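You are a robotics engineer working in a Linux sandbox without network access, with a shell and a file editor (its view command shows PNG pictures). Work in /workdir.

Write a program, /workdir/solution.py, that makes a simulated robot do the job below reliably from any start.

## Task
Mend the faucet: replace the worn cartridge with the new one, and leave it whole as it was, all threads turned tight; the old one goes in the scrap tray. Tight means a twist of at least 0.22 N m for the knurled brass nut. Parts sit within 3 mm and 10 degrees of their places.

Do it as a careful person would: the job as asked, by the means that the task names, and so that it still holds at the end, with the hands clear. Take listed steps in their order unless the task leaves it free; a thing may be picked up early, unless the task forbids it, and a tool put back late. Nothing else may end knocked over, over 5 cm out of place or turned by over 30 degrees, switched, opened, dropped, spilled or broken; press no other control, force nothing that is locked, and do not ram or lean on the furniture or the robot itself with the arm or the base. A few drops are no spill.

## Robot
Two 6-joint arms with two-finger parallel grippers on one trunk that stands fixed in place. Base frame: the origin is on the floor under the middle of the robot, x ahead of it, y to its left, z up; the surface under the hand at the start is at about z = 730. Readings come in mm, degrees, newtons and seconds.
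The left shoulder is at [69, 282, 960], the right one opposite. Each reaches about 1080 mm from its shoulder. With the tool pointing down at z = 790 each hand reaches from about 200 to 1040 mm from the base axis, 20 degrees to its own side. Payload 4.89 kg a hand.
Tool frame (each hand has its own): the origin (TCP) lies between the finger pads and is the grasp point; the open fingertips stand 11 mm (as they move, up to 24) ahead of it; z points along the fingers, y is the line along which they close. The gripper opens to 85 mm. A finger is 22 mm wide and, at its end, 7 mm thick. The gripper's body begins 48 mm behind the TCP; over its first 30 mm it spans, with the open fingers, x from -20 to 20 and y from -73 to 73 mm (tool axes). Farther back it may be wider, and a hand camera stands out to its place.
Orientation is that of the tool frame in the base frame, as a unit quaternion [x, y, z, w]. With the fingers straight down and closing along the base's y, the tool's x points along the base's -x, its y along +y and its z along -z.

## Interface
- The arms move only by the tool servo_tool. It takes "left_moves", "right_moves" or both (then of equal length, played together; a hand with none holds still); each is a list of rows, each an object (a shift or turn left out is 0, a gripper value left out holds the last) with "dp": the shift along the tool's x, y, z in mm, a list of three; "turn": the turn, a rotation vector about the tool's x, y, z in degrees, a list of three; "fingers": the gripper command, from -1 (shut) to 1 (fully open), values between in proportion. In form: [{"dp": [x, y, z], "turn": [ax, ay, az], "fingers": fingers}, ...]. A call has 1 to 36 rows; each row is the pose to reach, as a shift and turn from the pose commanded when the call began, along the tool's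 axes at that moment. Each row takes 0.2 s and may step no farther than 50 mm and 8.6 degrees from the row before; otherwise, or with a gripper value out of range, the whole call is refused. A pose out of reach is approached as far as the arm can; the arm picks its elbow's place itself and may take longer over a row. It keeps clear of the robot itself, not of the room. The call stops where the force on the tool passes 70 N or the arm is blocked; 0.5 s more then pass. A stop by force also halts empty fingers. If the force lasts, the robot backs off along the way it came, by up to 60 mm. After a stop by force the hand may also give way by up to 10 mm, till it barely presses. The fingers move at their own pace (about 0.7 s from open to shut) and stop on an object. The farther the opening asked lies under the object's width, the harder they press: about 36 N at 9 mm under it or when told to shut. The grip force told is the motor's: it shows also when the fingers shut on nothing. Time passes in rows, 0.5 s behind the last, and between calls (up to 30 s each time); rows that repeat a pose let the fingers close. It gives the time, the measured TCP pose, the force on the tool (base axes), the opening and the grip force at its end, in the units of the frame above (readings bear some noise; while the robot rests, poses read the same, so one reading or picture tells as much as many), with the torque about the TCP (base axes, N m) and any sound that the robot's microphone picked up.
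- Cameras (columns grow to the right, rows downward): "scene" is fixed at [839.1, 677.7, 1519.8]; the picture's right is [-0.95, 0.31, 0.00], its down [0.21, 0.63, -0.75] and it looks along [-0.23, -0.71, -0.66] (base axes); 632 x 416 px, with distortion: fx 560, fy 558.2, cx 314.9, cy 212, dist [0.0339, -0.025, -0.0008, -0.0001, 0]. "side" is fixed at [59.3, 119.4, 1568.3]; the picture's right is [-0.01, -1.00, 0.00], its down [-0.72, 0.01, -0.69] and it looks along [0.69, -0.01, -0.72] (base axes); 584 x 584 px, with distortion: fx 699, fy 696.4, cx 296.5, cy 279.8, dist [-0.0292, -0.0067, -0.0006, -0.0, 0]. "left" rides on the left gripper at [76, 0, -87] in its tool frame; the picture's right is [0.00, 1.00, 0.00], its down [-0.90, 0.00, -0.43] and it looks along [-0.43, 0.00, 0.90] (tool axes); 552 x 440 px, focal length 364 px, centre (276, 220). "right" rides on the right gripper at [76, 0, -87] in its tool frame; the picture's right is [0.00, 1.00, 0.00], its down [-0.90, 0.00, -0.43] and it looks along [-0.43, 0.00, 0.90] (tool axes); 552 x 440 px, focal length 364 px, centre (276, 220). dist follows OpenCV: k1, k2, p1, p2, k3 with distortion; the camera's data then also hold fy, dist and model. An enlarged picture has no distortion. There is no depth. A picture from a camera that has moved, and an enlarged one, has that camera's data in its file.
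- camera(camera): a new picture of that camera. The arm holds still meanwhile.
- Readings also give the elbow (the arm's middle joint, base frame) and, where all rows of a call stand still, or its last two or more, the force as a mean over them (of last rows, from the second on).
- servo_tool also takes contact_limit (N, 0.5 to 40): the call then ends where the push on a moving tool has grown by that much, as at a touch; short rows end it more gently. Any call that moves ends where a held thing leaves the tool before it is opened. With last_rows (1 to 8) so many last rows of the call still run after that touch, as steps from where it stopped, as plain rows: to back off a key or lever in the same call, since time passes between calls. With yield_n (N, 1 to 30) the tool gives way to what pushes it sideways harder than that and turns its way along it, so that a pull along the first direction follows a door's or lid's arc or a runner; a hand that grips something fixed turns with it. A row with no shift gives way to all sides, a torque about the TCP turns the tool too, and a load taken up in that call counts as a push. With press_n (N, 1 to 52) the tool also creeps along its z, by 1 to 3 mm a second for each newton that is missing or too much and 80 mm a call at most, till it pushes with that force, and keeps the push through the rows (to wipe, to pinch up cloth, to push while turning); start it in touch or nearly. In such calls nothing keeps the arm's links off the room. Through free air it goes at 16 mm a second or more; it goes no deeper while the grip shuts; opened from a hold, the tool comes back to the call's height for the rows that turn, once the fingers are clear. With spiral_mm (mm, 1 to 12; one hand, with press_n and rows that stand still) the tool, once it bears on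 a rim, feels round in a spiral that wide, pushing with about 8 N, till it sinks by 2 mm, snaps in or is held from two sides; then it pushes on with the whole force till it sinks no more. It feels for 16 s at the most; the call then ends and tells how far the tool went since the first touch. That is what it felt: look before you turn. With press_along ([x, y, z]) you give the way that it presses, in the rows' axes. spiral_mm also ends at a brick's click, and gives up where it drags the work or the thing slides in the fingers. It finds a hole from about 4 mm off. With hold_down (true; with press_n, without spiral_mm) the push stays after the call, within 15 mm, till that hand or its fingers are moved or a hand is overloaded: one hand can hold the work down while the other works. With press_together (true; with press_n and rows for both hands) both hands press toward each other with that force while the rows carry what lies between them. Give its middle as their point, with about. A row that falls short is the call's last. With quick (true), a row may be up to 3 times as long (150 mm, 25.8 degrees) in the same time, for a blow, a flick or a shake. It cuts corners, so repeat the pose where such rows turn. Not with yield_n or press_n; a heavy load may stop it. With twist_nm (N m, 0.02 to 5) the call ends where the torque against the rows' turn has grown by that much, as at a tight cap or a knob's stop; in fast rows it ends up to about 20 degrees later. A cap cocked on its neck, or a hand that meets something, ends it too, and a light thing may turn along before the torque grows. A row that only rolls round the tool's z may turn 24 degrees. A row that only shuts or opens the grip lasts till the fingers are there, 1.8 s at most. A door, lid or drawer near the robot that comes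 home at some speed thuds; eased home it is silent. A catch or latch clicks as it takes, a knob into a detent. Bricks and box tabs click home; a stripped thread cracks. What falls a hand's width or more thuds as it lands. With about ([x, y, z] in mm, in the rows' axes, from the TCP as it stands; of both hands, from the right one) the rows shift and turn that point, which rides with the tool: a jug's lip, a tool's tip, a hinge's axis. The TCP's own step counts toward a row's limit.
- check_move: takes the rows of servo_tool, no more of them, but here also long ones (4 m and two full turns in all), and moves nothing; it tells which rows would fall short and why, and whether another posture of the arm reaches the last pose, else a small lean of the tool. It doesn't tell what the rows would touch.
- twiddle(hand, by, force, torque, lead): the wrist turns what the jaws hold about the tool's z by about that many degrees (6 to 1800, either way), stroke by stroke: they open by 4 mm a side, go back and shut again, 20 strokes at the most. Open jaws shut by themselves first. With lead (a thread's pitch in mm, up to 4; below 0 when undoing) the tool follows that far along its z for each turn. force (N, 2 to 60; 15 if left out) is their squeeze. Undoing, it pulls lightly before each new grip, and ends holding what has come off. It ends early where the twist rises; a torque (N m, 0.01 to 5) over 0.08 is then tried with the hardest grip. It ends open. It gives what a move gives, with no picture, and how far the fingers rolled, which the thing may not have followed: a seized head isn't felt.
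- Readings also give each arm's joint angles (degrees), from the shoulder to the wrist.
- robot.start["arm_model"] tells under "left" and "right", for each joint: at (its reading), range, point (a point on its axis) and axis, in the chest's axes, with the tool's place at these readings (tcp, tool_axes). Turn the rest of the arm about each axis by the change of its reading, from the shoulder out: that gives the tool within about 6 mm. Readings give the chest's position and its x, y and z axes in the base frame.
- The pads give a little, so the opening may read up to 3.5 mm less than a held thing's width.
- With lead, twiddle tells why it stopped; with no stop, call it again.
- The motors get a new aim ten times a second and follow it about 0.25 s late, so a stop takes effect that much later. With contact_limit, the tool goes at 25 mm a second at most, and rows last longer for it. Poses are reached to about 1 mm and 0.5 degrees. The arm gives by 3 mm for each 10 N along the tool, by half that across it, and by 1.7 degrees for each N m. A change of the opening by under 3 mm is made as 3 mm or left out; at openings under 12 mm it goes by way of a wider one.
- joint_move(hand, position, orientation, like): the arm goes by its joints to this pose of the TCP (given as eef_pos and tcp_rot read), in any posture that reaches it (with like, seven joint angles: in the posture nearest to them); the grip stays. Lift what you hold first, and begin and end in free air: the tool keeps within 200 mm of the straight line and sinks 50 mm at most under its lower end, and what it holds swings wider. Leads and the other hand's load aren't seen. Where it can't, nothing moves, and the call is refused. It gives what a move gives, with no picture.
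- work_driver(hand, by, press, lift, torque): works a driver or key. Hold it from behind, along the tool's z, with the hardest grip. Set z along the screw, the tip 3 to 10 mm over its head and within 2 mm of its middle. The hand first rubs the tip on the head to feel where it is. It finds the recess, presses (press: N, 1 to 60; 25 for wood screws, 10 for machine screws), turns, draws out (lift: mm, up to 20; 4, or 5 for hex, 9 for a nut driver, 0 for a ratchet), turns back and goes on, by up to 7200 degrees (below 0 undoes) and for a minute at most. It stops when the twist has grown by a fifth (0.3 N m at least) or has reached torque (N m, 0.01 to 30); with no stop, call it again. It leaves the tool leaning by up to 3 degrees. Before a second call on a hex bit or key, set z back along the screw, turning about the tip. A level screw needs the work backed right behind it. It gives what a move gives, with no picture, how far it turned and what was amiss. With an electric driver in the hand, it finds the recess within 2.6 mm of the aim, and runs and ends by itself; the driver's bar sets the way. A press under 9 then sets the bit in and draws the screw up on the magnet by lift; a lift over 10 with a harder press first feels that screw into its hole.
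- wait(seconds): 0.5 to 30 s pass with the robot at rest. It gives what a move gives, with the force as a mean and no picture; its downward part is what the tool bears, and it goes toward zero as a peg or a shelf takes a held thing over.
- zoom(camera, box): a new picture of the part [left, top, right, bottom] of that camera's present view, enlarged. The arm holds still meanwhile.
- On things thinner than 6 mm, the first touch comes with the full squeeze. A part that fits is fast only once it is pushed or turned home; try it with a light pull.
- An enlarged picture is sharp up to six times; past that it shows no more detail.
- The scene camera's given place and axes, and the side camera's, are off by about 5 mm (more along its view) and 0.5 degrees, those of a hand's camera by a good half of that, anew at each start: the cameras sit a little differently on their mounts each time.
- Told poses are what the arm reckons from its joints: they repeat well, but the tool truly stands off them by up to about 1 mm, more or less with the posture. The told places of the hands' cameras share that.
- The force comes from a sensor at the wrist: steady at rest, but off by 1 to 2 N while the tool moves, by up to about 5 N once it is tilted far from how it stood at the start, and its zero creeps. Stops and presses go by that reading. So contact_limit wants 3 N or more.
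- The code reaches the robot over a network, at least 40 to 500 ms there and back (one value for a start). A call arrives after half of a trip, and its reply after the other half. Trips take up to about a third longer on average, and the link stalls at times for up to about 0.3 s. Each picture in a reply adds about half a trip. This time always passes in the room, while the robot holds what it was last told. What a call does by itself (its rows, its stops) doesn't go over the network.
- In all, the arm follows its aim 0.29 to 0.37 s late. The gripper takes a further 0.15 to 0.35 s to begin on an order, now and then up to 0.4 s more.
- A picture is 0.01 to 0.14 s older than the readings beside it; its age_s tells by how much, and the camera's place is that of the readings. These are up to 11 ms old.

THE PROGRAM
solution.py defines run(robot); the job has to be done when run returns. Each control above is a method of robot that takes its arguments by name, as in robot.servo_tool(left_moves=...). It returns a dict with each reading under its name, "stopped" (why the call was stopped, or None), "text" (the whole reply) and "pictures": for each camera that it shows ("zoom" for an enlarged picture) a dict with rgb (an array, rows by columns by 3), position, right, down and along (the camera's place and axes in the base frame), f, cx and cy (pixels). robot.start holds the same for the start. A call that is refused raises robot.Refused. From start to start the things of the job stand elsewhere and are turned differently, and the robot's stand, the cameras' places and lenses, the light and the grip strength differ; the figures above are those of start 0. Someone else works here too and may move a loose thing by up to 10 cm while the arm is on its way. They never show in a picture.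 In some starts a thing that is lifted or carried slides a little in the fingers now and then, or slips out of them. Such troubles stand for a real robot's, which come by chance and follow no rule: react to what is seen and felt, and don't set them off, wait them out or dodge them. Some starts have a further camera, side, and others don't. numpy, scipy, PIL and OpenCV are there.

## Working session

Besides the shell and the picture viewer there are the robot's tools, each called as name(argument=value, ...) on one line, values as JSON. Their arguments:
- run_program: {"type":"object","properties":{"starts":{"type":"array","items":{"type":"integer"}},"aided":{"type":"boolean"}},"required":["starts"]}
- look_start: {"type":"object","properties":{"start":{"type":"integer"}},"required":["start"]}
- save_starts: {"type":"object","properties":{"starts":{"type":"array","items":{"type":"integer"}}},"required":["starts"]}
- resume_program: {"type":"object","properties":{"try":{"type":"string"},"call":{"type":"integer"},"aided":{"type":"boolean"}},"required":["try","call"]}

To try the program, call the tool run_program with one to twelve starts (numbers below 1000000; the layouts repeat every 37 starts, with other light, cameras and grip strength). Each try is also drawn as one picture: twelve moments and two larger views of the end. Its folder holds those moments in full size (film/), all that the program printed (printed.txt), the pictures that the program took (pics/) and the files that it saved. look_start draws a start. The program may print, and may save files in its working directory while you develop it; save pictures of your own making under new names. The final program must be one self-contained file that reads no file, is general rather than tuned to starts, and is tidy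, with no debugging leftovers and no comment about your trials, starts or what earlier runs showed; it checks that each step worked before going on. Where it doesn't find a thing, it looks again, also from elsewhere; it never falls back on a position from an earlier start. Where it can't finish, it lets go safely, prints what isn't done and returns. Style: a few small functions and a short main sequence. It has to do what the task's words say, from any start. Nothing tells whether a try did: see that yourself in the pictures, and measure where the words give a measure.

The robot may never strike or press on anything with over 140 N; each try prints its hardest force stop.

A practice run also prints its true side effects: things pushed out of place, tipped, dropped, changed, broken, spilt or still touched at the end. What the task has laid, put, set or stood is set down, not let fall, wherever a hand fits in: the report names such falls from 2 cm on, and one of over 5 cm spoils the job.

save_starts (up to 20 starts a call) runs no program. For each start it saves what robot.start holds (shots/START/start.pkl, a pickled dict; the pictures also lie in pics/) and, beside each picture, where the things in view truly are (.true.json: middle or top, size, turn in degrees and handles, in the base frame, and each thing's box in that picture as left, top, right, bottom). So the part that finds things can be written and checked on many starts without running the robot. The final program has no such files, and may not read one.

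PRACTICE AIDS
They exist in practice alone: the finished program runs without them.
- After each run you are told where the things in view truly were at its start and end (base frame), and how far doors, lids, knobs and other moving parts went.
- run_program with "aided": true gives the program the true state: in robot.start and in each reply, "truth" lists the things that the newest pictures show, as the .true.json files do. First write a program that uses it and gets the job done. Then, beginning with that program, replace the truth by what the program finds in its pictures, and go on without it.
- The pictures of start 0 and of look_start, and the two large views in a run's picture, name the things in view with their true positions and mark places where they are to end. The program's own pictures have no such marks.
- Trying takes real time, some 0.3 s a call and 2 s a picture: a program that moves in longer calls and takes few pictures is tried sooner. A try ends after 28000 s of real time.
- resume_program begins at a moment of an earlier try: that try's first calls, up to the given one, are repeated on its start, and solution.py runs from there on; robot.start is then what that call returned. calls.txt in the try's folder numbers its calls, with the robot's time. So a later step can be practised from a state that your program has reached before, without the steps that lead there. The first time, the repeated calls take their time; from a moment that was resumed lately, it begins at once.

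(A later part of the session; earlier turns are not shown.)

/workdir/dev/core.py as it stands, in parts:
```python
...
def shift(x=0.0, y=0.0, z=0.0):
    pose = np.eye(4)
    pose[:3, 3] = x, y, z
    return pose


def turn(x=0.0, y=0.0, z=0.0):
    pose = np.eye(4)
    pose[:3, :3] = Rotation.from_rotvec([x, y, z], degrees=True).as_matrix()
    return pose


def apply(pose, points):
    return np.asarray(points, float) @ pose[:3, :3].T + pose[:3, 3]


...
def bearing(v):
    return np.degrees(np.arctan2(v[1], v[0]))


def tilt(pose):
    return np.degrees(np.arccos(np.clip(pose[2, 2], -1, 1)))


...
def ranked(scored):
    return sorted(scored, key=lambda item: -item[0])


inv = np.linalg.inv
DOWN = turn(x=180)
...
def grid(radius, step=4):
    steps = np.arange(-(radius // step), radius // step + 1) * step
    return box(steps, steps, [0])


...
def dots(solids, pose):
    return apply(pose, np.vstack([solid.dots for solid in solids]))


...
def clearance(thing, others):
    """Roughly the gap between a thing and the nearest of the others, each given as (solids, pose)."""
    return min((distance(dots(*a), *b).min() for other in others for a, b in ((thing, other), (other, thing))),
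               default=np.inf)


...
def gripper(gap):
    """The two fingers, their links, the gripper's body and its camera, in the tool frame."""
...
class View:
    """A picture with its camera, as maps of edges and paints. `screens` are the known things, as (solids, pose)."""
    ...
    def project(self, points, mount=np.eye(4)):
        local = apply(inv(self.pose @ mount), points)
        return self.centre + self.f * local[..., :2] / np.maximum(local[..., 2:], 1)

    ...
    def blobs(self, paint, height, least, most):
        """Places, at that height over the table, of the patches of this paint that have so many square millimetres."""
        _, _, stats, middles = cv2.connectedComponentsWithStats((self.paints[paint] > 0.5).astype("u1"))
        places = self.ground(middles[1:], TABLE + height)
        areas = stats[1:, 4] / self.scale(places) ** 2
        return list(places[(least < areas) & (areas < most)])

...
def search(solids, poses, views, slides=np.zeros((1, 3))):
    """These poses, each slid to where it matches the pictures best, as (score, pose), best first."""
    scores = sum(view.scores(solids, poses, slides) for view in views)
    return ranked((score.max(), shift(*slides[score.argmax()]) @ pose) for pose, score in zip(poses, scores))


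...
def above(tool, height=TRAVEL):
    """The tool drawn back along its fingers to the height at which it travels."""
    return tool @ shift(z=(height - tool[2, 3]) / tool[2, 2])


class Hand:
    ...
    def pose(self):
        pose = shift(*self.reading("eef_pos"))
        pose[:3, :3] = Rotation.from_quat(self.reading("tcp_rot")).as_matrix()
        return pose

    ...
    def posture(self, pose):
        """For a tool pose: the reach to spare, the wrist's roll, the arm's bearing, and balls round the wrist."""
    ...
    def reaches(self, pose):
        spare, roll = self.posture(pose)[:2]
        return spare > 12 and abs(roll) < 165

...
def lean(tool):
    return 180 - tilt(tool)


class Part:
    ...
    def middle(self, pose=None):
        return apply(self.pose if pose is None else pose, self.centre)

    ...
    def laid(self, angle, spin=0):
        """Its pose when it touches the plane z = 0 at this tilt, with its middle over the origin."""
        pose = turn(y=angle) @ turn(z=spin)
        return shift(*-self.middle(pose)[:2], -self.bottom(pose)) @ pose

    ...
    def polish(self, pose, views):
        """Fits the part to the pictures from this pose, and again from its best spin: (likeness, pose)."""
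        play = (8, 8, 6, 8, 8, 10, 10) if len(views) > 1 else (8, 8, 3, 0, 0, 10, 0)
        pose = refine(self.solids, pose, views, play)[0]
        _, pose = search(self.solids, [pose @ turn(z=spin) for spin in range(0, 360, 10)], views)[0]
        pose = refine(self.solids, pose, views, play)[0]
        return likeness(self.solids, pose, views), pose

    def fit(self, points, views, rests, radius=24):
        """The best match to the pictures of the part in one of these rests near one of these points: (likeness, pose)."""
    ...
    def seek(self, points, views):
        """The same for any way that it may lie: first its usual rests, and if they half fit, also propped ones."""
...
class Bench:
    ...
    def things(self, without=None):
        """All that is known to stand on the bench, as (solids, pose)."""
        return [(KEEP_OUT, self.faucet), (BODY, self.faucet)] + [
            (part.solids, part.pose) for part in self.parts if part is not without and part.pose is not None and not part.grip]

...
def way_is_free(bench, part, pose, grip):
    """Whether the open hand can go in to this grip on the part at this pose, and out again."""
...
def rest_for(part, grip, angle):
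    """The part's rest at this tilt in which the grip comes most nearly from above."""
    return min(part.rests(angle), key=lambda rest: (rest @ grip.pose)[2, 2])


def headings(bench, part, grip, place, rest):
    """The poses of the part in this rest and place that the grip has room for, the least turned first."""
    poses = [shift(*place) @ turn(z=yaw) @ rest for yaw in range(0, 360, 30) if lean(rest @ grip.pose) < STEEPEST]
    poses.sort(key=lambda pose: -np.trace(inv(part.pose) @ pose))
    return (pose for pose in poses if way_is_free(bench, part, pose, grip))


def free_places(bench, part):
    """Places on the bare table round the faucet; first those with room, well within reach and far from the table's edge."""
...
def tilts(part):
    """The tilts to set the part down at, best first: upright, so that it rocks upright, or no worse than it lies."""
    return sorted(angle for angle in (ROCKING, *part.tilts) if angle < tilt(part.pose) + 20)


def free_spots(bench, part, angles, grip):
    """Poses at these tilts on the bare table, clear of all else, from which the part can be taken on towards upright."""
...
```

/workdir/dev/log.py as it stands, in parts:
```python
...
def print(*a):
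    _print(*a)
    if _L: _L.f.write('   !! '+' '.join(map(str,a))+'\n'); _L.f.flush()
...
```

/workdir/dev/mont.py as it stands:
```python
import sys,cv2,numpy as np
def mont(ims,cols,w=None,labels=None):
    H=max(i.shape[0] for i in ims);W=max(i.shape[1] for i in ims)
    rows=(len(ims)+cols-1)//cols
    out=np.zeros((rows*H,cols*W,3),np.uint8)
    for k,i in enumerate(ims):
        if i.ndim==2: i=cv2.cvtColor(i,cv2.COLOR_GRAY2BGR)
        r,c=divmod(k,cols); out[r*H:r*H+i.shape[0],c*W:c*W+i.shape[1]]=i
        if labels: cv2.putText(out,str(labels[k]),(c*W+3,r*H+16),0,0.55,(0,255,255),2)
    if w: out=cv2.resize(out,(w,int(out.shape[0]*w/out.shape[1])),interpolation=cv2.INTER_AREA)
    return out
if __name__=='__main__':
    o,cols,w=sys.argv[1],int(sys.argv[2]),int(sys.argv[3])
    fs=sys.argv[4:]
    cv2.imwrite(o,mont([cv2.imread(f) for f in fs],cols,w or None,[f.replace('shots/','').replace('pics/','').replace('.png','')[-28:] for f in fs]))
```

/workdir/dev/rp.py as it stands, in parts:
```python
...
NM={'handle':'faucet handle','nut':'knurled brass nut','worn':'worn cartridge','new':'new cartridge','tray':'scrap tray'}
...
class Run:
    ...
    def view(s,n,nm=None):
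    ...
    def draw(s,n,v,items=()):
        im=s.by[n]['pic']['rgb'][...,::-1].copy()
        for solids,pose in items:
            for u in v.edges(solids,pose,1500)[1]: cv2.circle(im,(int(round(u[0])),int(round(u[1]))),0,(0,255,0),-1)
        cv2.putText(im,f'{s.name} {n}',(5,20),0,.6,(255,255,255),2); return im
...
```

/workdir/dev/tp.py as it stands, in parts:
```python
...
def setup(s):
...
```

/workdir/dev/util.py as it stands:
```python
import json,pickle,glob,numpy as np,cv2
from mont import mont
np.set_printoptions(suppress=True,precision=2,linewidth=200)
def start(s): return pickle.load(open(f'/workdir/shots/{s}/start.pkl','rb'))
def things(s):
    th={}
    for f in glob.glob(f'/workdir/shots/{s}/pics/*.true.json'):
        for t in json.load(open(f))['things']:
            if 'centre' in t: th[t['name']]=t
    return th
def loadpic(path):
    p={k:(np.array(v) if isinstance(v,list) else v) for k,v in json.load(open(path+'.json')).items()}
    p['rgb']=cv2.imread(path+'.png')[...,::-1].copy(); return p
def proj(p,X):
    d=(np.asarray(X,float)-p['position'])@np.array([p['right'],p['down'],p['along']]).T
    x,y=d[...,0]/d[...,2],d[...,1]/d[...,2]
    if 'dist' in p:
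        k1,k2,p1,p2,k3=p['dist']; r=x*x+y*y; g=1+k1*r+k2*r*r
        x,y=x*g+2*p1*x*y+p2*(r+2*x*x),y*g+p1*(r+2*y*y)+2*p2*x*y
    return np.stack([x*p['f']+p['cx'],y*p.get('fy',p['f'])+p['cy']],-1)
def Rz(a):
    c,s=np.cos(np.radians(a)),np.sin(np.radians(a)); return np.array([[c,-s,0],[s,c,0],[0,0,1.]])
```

```bash
cd /workdir/dev; cat > t12.py <<'E'
# leads in surveys after a loss
from rp import *
from mont import mont
np.set_printoptions(suppress=True,precision=0,linewidth=200)
def surveys(r):
    S=[e['n'] for e in r.log if 'survey' in e['stack']]
    return [S[i:i+3] for i in range(0,len(S),3)]
if __name__=='__main__':
  ims=[]
  for name,nm,k in [('018_start20','handle',1),('017_start7','handle',1),('017_start2','handle',-1),('017_start11','handle',-2)]:
    r=Run(name); S=surveys(r); before=[r.view(n) for n in S[0]]; ns=S[k]; vs=[r.view(n,nm) for n in ns]; t=r.by[ns[-1]]['T'][NM[nm]]
    news=ranked(i for v,b in zip(vs,before) for i in v.news(b))
    print(name,ns,t['centre'],t['tilt'],[f"{a:.2f}:{np.linalg.norm(p[:2]-t['centre'][:2]):.0f}" for a,p in news],[int(np.linalg.norm(p[:2]-t['centre'][:2])) for v in vs for p in v.blobs(*r.b.handle.mark)])
    for n,v in zip(ns,vs):
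        im=r.draw(n,v); cv2.circle(im,v.project(np.array(t['centre'],float)).astype(int).tolist(),40,(0,255,0),1)
        for a,p in news: cv2.circle(im,v.project(p).astype(int).tolist(),5,(0,0,255),2)
        ims.append(im)
  cv2.imwrite('m1.png',mont(ims,3,1400))
E
python3 t12.py
```

```text
018_start20 [52, 55, 58] [847.0, -349.0, 748.0] 90 ['0.54:46', '0.52:53', '0.45:330', '0.28:275', '0.24:277', '0.20:14', '0.19:322', '0.17:401', '0.16:706'] [507, 536]
017_start7 [55, 58, 61] [871.0, 182.0, 748.0] 90 ['0.50:13', '0.48:22', '0.45:521', '0.43:48', '0.39:464', '0.35:707', '0.30:72', '0.26:768', '0.24:647'] []
017_start2 [325, 328, 331] [520.0, 805.0, 752.0] 137 ['0.65:451', '0.62:442', '0.57:443', '0.49:720', '0.49:558', '0.42:807', '0.38:286', '0.36:606', '0.35:89'] [133, 155]
017_start11 [445, 448, 451] [751.0, 146.0, 748.0] 90 ['0.66:25', '0.65:306', '0.62:304', '0.58:31', '0.41:28', '0.41:298', '0.39:617', '0.34:40', '0.33:32'] [365, 620]
```

View /workdir/dev/m1.png

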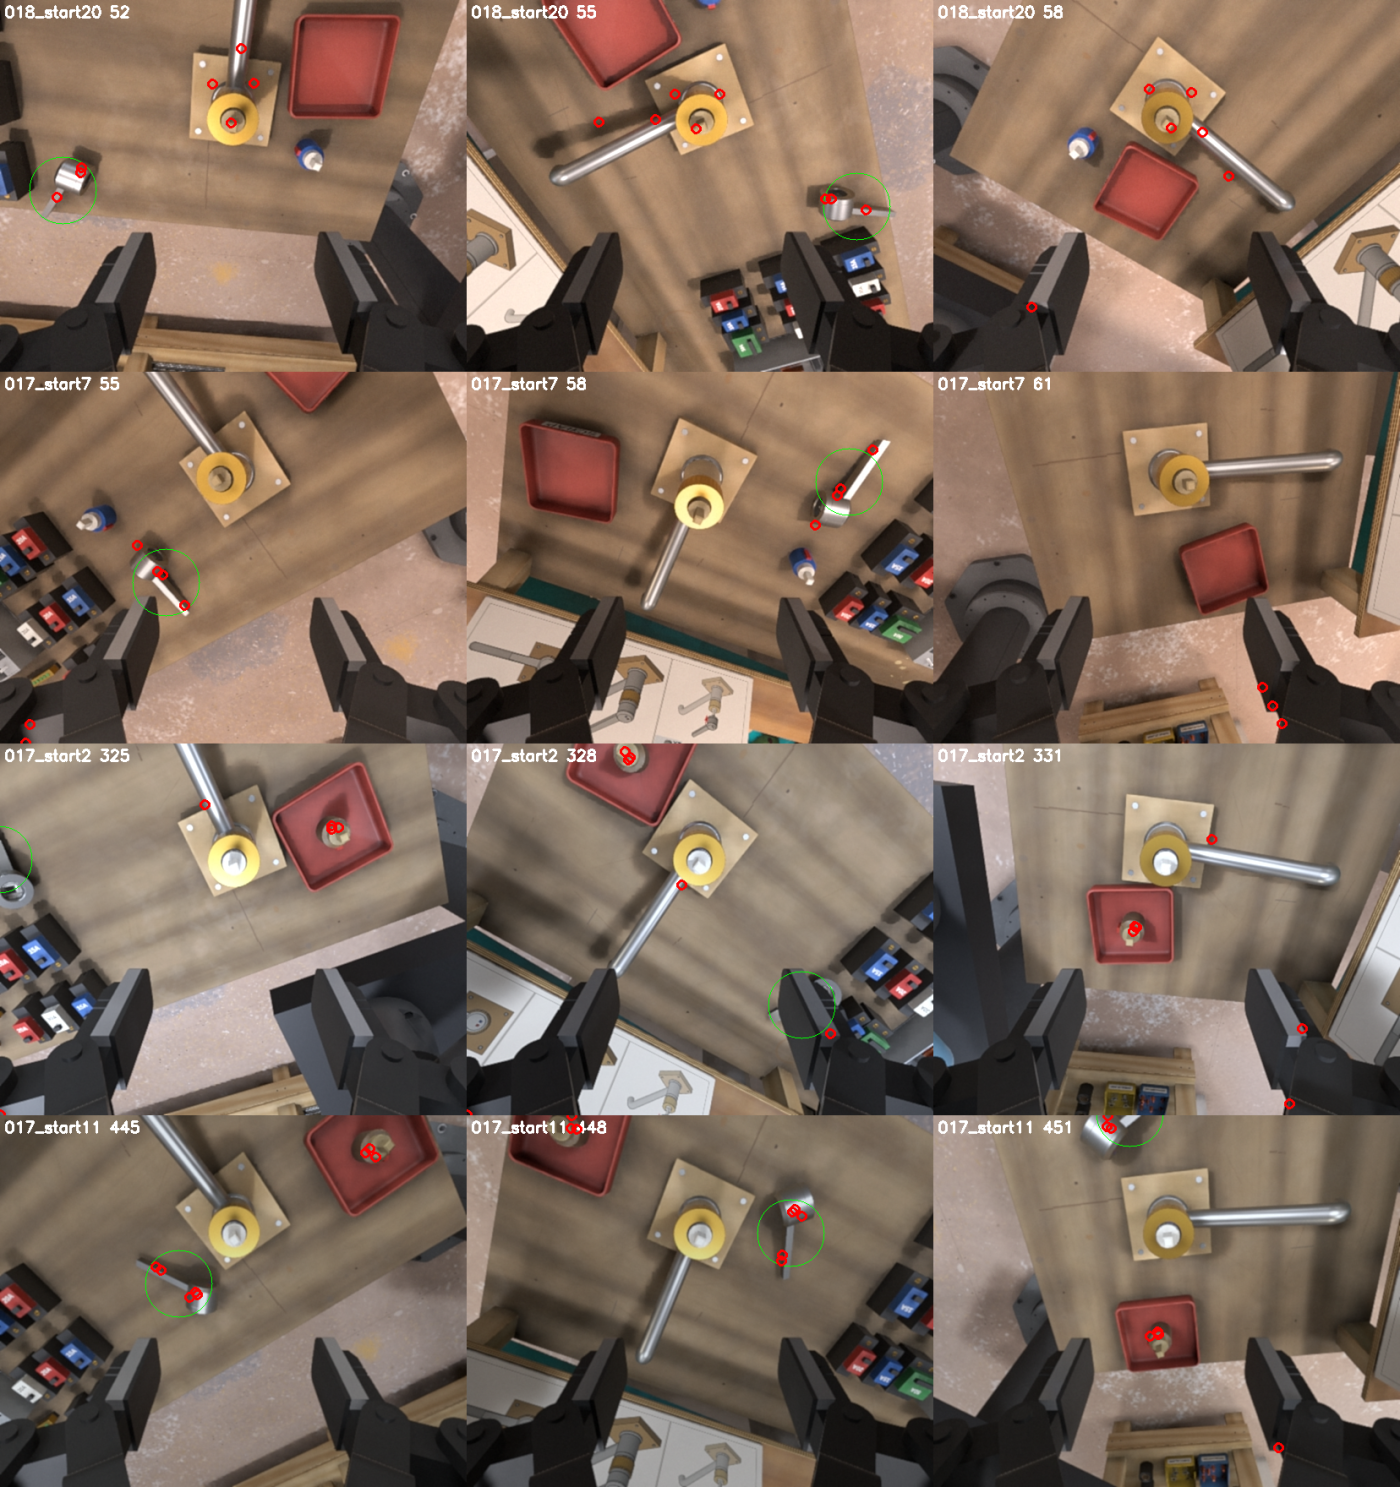

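```bash
cd /workdir/dev; cat > t13.py <<'E'
# all close looks of runs: score logged, whether the part was in view
from rp import *
import re
def looks(r):
    ns=[]
    for l in r.lines:
        if ' PIC ' in l and 'examine' in l: ns.append(int(l.split()[0]))
        g=re.search(r'## find (\w+)\D*([-\d.]+)(?: p=\[(.*?)\] yaw=(\S+) tilt=(\S+))?',l)
        if g:
            yield {'scrap':'tray'}.get(g.group(1),g.group(1)),ns,float(g.group(2)),g.group(5); ns=[]
if __name__=='__main__':
  for run in sorted(glob.glob('../runs/01[78]*')):
    r=Run(run[8:]); out=[]
    for nm,ns,sc,tl in looks(r):
        if not ns or nm=='tray': continue
        t=r.by[ns[-1]]['T'][NM[nm]]; vs=[View(r.by[n]['pic'],r.M) for n in ns]; px=[v.project(np.array(t['centre'],float)) for v in vs]
        inview=all((abs(p-(276,220))<(200,160)).all() for p in px)
        if inview and (t['tilt']>3 or sc<.8): out.append(f"{nm[:2]}{ns} {sc:.2f}/{tl and round(float(tl))}/T{t['tilt']}")
    if out: print(r.name,*out[:9])
E
python3 t13.py
```

```text
017_start0 ha[47, 50] 0.47/169/T90 ha[65, 68] 0.56/94/T90 ha[87, 90] 0.80/88/T90 nu[149, 152] 0.93/41/T41 ne[202, 205] 0.20/85/T0 nu[278, 281] 0.97/180/T180 nu[285, 288] 0.96/180/T180 nu[292, 295] 0.97/180/T180 nu[299, 302] 0.97/180/T180
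017_start10 ha[47, 50] 0.11/90/T90 ha[65, 68] 0.44/177/T90 ha[70, 73] 0.80/90/T90 ha[77, 80] 0.83/90/T90 ha[84, 87] 0.85/91/T90 ha[91, 94] 0.84/91/T90 ha[98, 101] 0.83/91/T90
017_start11 nu[106, 109] 0.93/16/T16 ne[159, 162] 0.79/64/T64 nu[231, 234] 0.82/90/T90 nu[252, 255] 0.80/90/T90 ha[383, 386] 0.88/171/T172 ha[409, 412] 0.44/162/T90 ha[427, 430] 0.47/163/T90 ha[432, 435] 0.42/170/T90 ha[439, 442] 0.44/163/T90
017_start12 wo[115, 118] 0.86/90/T90 wo[122, 125] 0.86/90/T90 wo[129, 132] 0.87/90/T90 wo[136, 139] 0.87/90/T90 wo[143, 146] 0.87/90/T90
017_start7 ha[68, 71] 0.43/158/T90 ha[73, 76] 0.48/166/T90 ha[78, 81] 0.46/154/T90 ha[119, 122] 0.46/161/T90 ha[124, 127] 0.47/174/T90 ha[129, 132] 0.49/164/T90 ha[170, 173] 0.44/159/T90 ha[175, 178] 0.45/159/T90 ha[180, 183] 0.44/172/T90
017_start8 wo[131, 134] 0.82/90/T90 wo[150, 153] 0.78/90/T90 wo[157, 160] 0.81/90/T90 wo[164, 167] 0.83/90/T90 wo[171, 174] 0.84/90/T90
018_start25 wo[109, 112] 0.50/91/T90 wo[133, 136] 0.86/74/T74
018_start28 nu[147, 150] 0.39/146/T0
018_start5 ne[185, 188] 0.90/90/T90 ne[192, 195] 0.91/90/T90 ne[199, 202] 0.90/90/T90 ne[206, 209] 0.90/90/T90 ne[213, 216] 0.91/90/T90
```

```bash
cd /workdir/dev; cat > t14.py <<'E'
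from rp import *
from mont import mont
np.set_printoptions(suppress=True,precision=2,linewidth=200)
ims=[]
for name,ns in [('017_start7',(68,71)),('017_start11',(409,412)),('017_start0',(65,68))]:
    r=Run(name); part=r.b.handle; vs=[r.view(n,'handle') for n in ns]; t=r.by[ns[1]]['T'][NM['handle']]
    rests=part.rests(90,part.spins)
    if not ims: print([(round(bearing((turn(y=-90)@p)[:,0])),part.middle(p)[2].round()) for p in rests])
    pt=np.r_[t['centre'][:2],730]
    for v in vs:
        for rest in rests:
            f=search(part.solids,[shift(*pt)@turn(z=y)@rest for y in range(0,360,12)],[v],grid(20))
            s,p=f[0]; s2,p2=part.polish(p,vs)
            print(f"{s:.2f}>{s2:.2f}",end=' ')
        print()
    s,p=part.fit([pt],vs,rests,20); print(name,t,s,part.middle(p),tilt(p))
    ims+=[r.draw(n,v,[(part.solids,p)]) for n,v in zip(ns,vs)]
cv2.imwrite('m1.png',mont(ims,3,1400))
E
python3 t14.py
```

```text
[(90, np.float64(24.0)), (105, np.float64(24.0)), (-105, np.float64(24.0)), (-90, np.float64(24.0))]
0.17>0.28 0.18>0.06 0.40>0.15 0.52>0.42 
0.31>0.11 0.35>0.11 0.26>0.42 0.24>0.42 
017_start7 {'name': 'faucet handle', 'centre': [871.0, 182.0, 748.0], 'size': [48.0, 124.0, 55.0], 'yaw': -32.0, 'tilt': 90, 'foot_top_z': [714.0, 782.0]} 0.41570322265951876 [870.11 180.23 749.27] 90.67952313698125
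0.19>0.04 0.18>0.05 0.34>0.13 0.33>0.31 
0.15>0.07 0.24>0.08 0.18>0.06 0.21>0.10 
017_start11 {'name': 'faucet handle', 'centre': [751.0, 146.0, 748.0], 'size': [48.0, 124.0, 55.0], 'yaw': 180.0, 'tilt': 90, 'foot_top_z': [714.0, 781.0]} 0.45364270950518426 [751.54 146.17 747.49] 90.20549652264387
0.22>0.08 0.21>0.07 0.18>0.12 0.21>0.08 
0.29>0.28 0.23>0.13 0.15>0.08 0.15>0.07 
017_start0 {'name': 'faucet handle', 'centre': [778.0, 216.0, 748.0], 'size': [48.0, 124.0, 55.0], 'yaw': -148.0, 'tilt': 90, 'foot_top_z': [714.0, 782.0]} 0.4655436447166922 [777.8  214.74 765.41] 93.78744856556435
```

View /workdir/dev/m1.png

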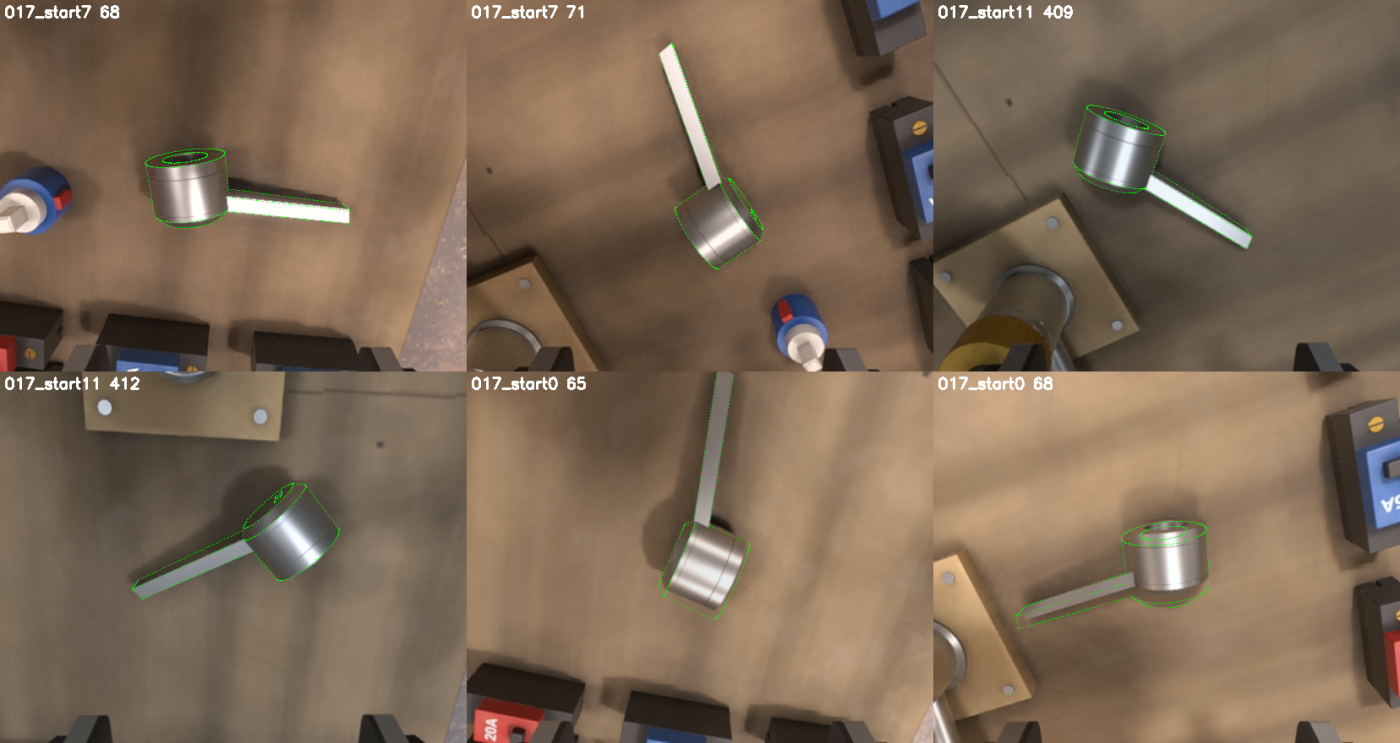

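```bash
cd /workdir/dev; cat > t15.py <<'E'
from rp import *
from mont import mont
import tp
np.set_printoptions(suppress=True,precision=2,linewidth=200)
ims=[]
r=Run('018_start25'); ns=(109,112); part=r.b.worn; vs=[r.view(n,'worn') for n in ns]; t=r.by[112]['T'][NM['worn']]
for pt in ([578,-154,730],np.r_[t['centre'][:2],730]):
    s,p=part.seek([pt],vs); print(s,part.middle(p),tilt(p),t['centre'],part.size/3)
    ims+=[r.draw(n,v,[(part.solids,p)]) for n,v in zip(ns,vs)]
cv2.imwrite('m1.png',mont(ims,4,1400))
b=tp.setup(5); print(b.hand.side)
b.handle.pose=shift(635,30,730)@turn(z=90); b.nut.pose=shift(689,116,730); b.worn.pose=b.tray.pose@shift(z=4)
n=b.new; n.pose=shift(828,171,730)@turn(z=100)@n.laid(90)
for g in n.holds:
    tool=n.pose@g.pose
    if lean(tool)<58 and b.hand.reaches(tool): print(g.width,round(lean(tool)),round(b.hand.posture(tool)[0]),round(b.hand.posture(above(tool))[0]),round(dots(gripper(g.width+16)+gripper(g.width),tool)[:,2].min()-730),way_is_free(b,n,n.pose,g),end=' | ')
E
python3 t15.py
```

```text
0.512549537648613 [ 554.24 -137.36  745.35] 91.15089748650344 [521.0, -130.0, 746.0] 38.0
0.8638297872340426 [ 522.54 -129.54  745.46] 90.0781763358223 [521.0, -130.0, 746.0] 38.0
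right
35 48 42 119 -13 False | 35 36 18 36 -7 False | 35 45 91 258 -10 False | 35 30 65 147 -4 False | 35 15 21 39 3 True | 35 48 115 233 -13 False | 35 36 93 226 -7 False | 35 25 53 108 0 False | 35 52 91 266 -10 False | 35 47 66 152 -3 False | 35 45 30 43 4 False | 69 15 13 31 13 True | 69 30 57 138 11 True | 69 45 82 248 9 False | 69 45 82 248 9 True | 69 30 57 138 11 True | 69 15 13 31 13 True | 
```

View /workdir/dev/m1.png

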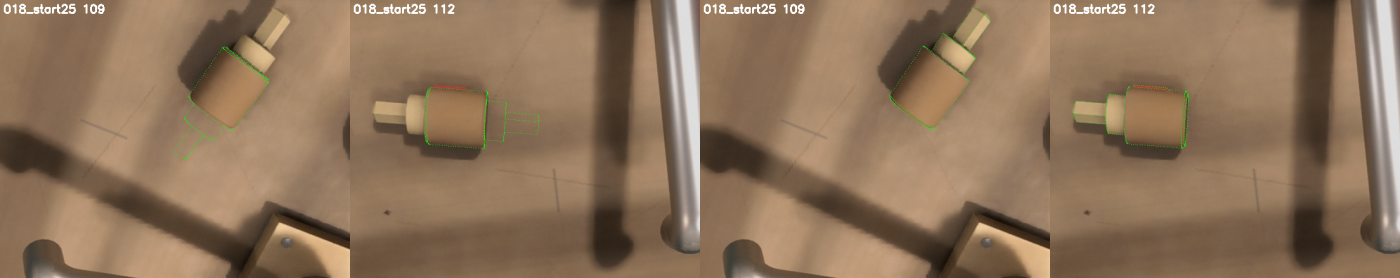

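```bash
cd /workdir/dev; grep -h 'confirm handle\|confirm nut\|confirm worn\|scrap tray' ../runs/018_start5/trace.txt | grep -v PIC | cut -c1-110 | tail -8; cat > t16.py <<'E'
from tp import *
b=setup(5)
b.handle.pose=shift(635,30,730)@turn(z=90); b.nut.pose=shift(689,116,730); b.worn.pose=b.tray.pose@shift(z=4)
n=b.new; n.pose=shift(828,171,730)@turn(z=100)@n.laid(90)@turn(z=90)
P=free_places(b,n); print(len(P),[tuple(apply(inv(b.faucet),p)[:2].round().astype(int).tolist()) for p in P])
for g in n.holds:
    if way_is_free(b,n,n.pose,g):
        print(g.width,round(lean(n.pose@g.pose)),[(a,round(lean(rest_for(n,g,a)@g.pose)),next(free_spots(b,n,[a],g),None) is not None) for a in tilts(n)])
E
python3 t16.py
```

```text
   ## confirm worn cartridge 0.90 p=[759.2 -12.2 806. ] yaw=89.0 tilt=0.0 TRUE [760.0, -9.0, 841.0] 89 t0
   ## glance scrap tray 0.57 p=[901.4  30.4 719.9] yaw=-101.1 tilt=0.0 TRUE [897.0, 40.0, 745.0] -96 t0
   ## confirm worn cartridge 0.91 p=[760.4  92.  730. ] yaw=88.7 tilt=0.0 TRUE [761.0, 95.0, 765.0] 89 t0
   ## confirm worn cartridge 0.93 p=[760.6  91.3 730. ] yaw=88.3 tilt=0.0 TRUE [761.0, 95.0, 765.0] 89 t0
   ## glance scrap tray 0.80 p=[895.4  34.9 730.1] yaw=-6.8 tilt=0.0 TRUE [897.0, 40.0, 745.0] -96 t0
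   ## confirm worn cartridge 0.67 p=[894.1  36.8 733.5] yaw=31.2 tilt=0.1 TRUE [896.0, 39.0, 769.0] 32 t0
   ## confirm scrap tray 0.75 p=[895.8  37.4 730. ] yaw=-96.8 tilt=0.0 TRUE [897.0, 40.0, 745.0] -96 t0
   ## glance scrap tray 0.00 TRUE [897.0, 40.0, 745.0] -96 t0
14 [(-143, -83), (-126, -72), (-143, 82), (-126, 72), (-108, -62), (-108, 62), (-117, -117), (-134, 134), (-117, 117), (-165, -95), (-103, -103), (-165, 95), (105, 0), (-103, 103)]
35 15 [(0, 90, False), (25, 65, False), (90, 0, False)]
69 45 [(0, 90, False), (25, 65, False), (90, 0, False)]
69 30 [(0, 90, False), (25, 65, False), (90, 0, False)]
69 15 [(0, 90, False), (25, 65, False), (90, 0, False)]
69 15 [(0, 90, False), (25, 65, False), (90, 0, False)]
69 30 [(0, 90, False), (25, 65, False), (90, 0, False)]
```

```bash
cd /workdir/dev; cat >> t16.py <<'E'
print(b.hand.base, b.hand.posture(above(shift(760,95,730)@DOWN))[0])
g=[g for g in n.holds if g.width==69 and way_is_free(b,n,n.pose,g)][2]; rest=rest_for(n,g,90)
onward=[h for h in n.holds if lean(rest_for(n,h,25)@h.pose)<48]; print(len(onward))
for place in P[-3:]:
    H=list(headings(b,n,g,place,rest)); print(apply(inv(b.faucet),place)[:2],len(H),[(round(clearance((n.solids,p),b.things(n))),sum(way_is_free(b,n,p,h) for h in onward)) for p in H])
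E
python3 t16.py | tail -5
```

```text
[  60. -420.  960.] 18.303202205686603
92
[-165.   95.] 0 []
[105.   0.] 2 [(14, 0), (18, np.int64(0))]
[-103.  103.] 0 []
```

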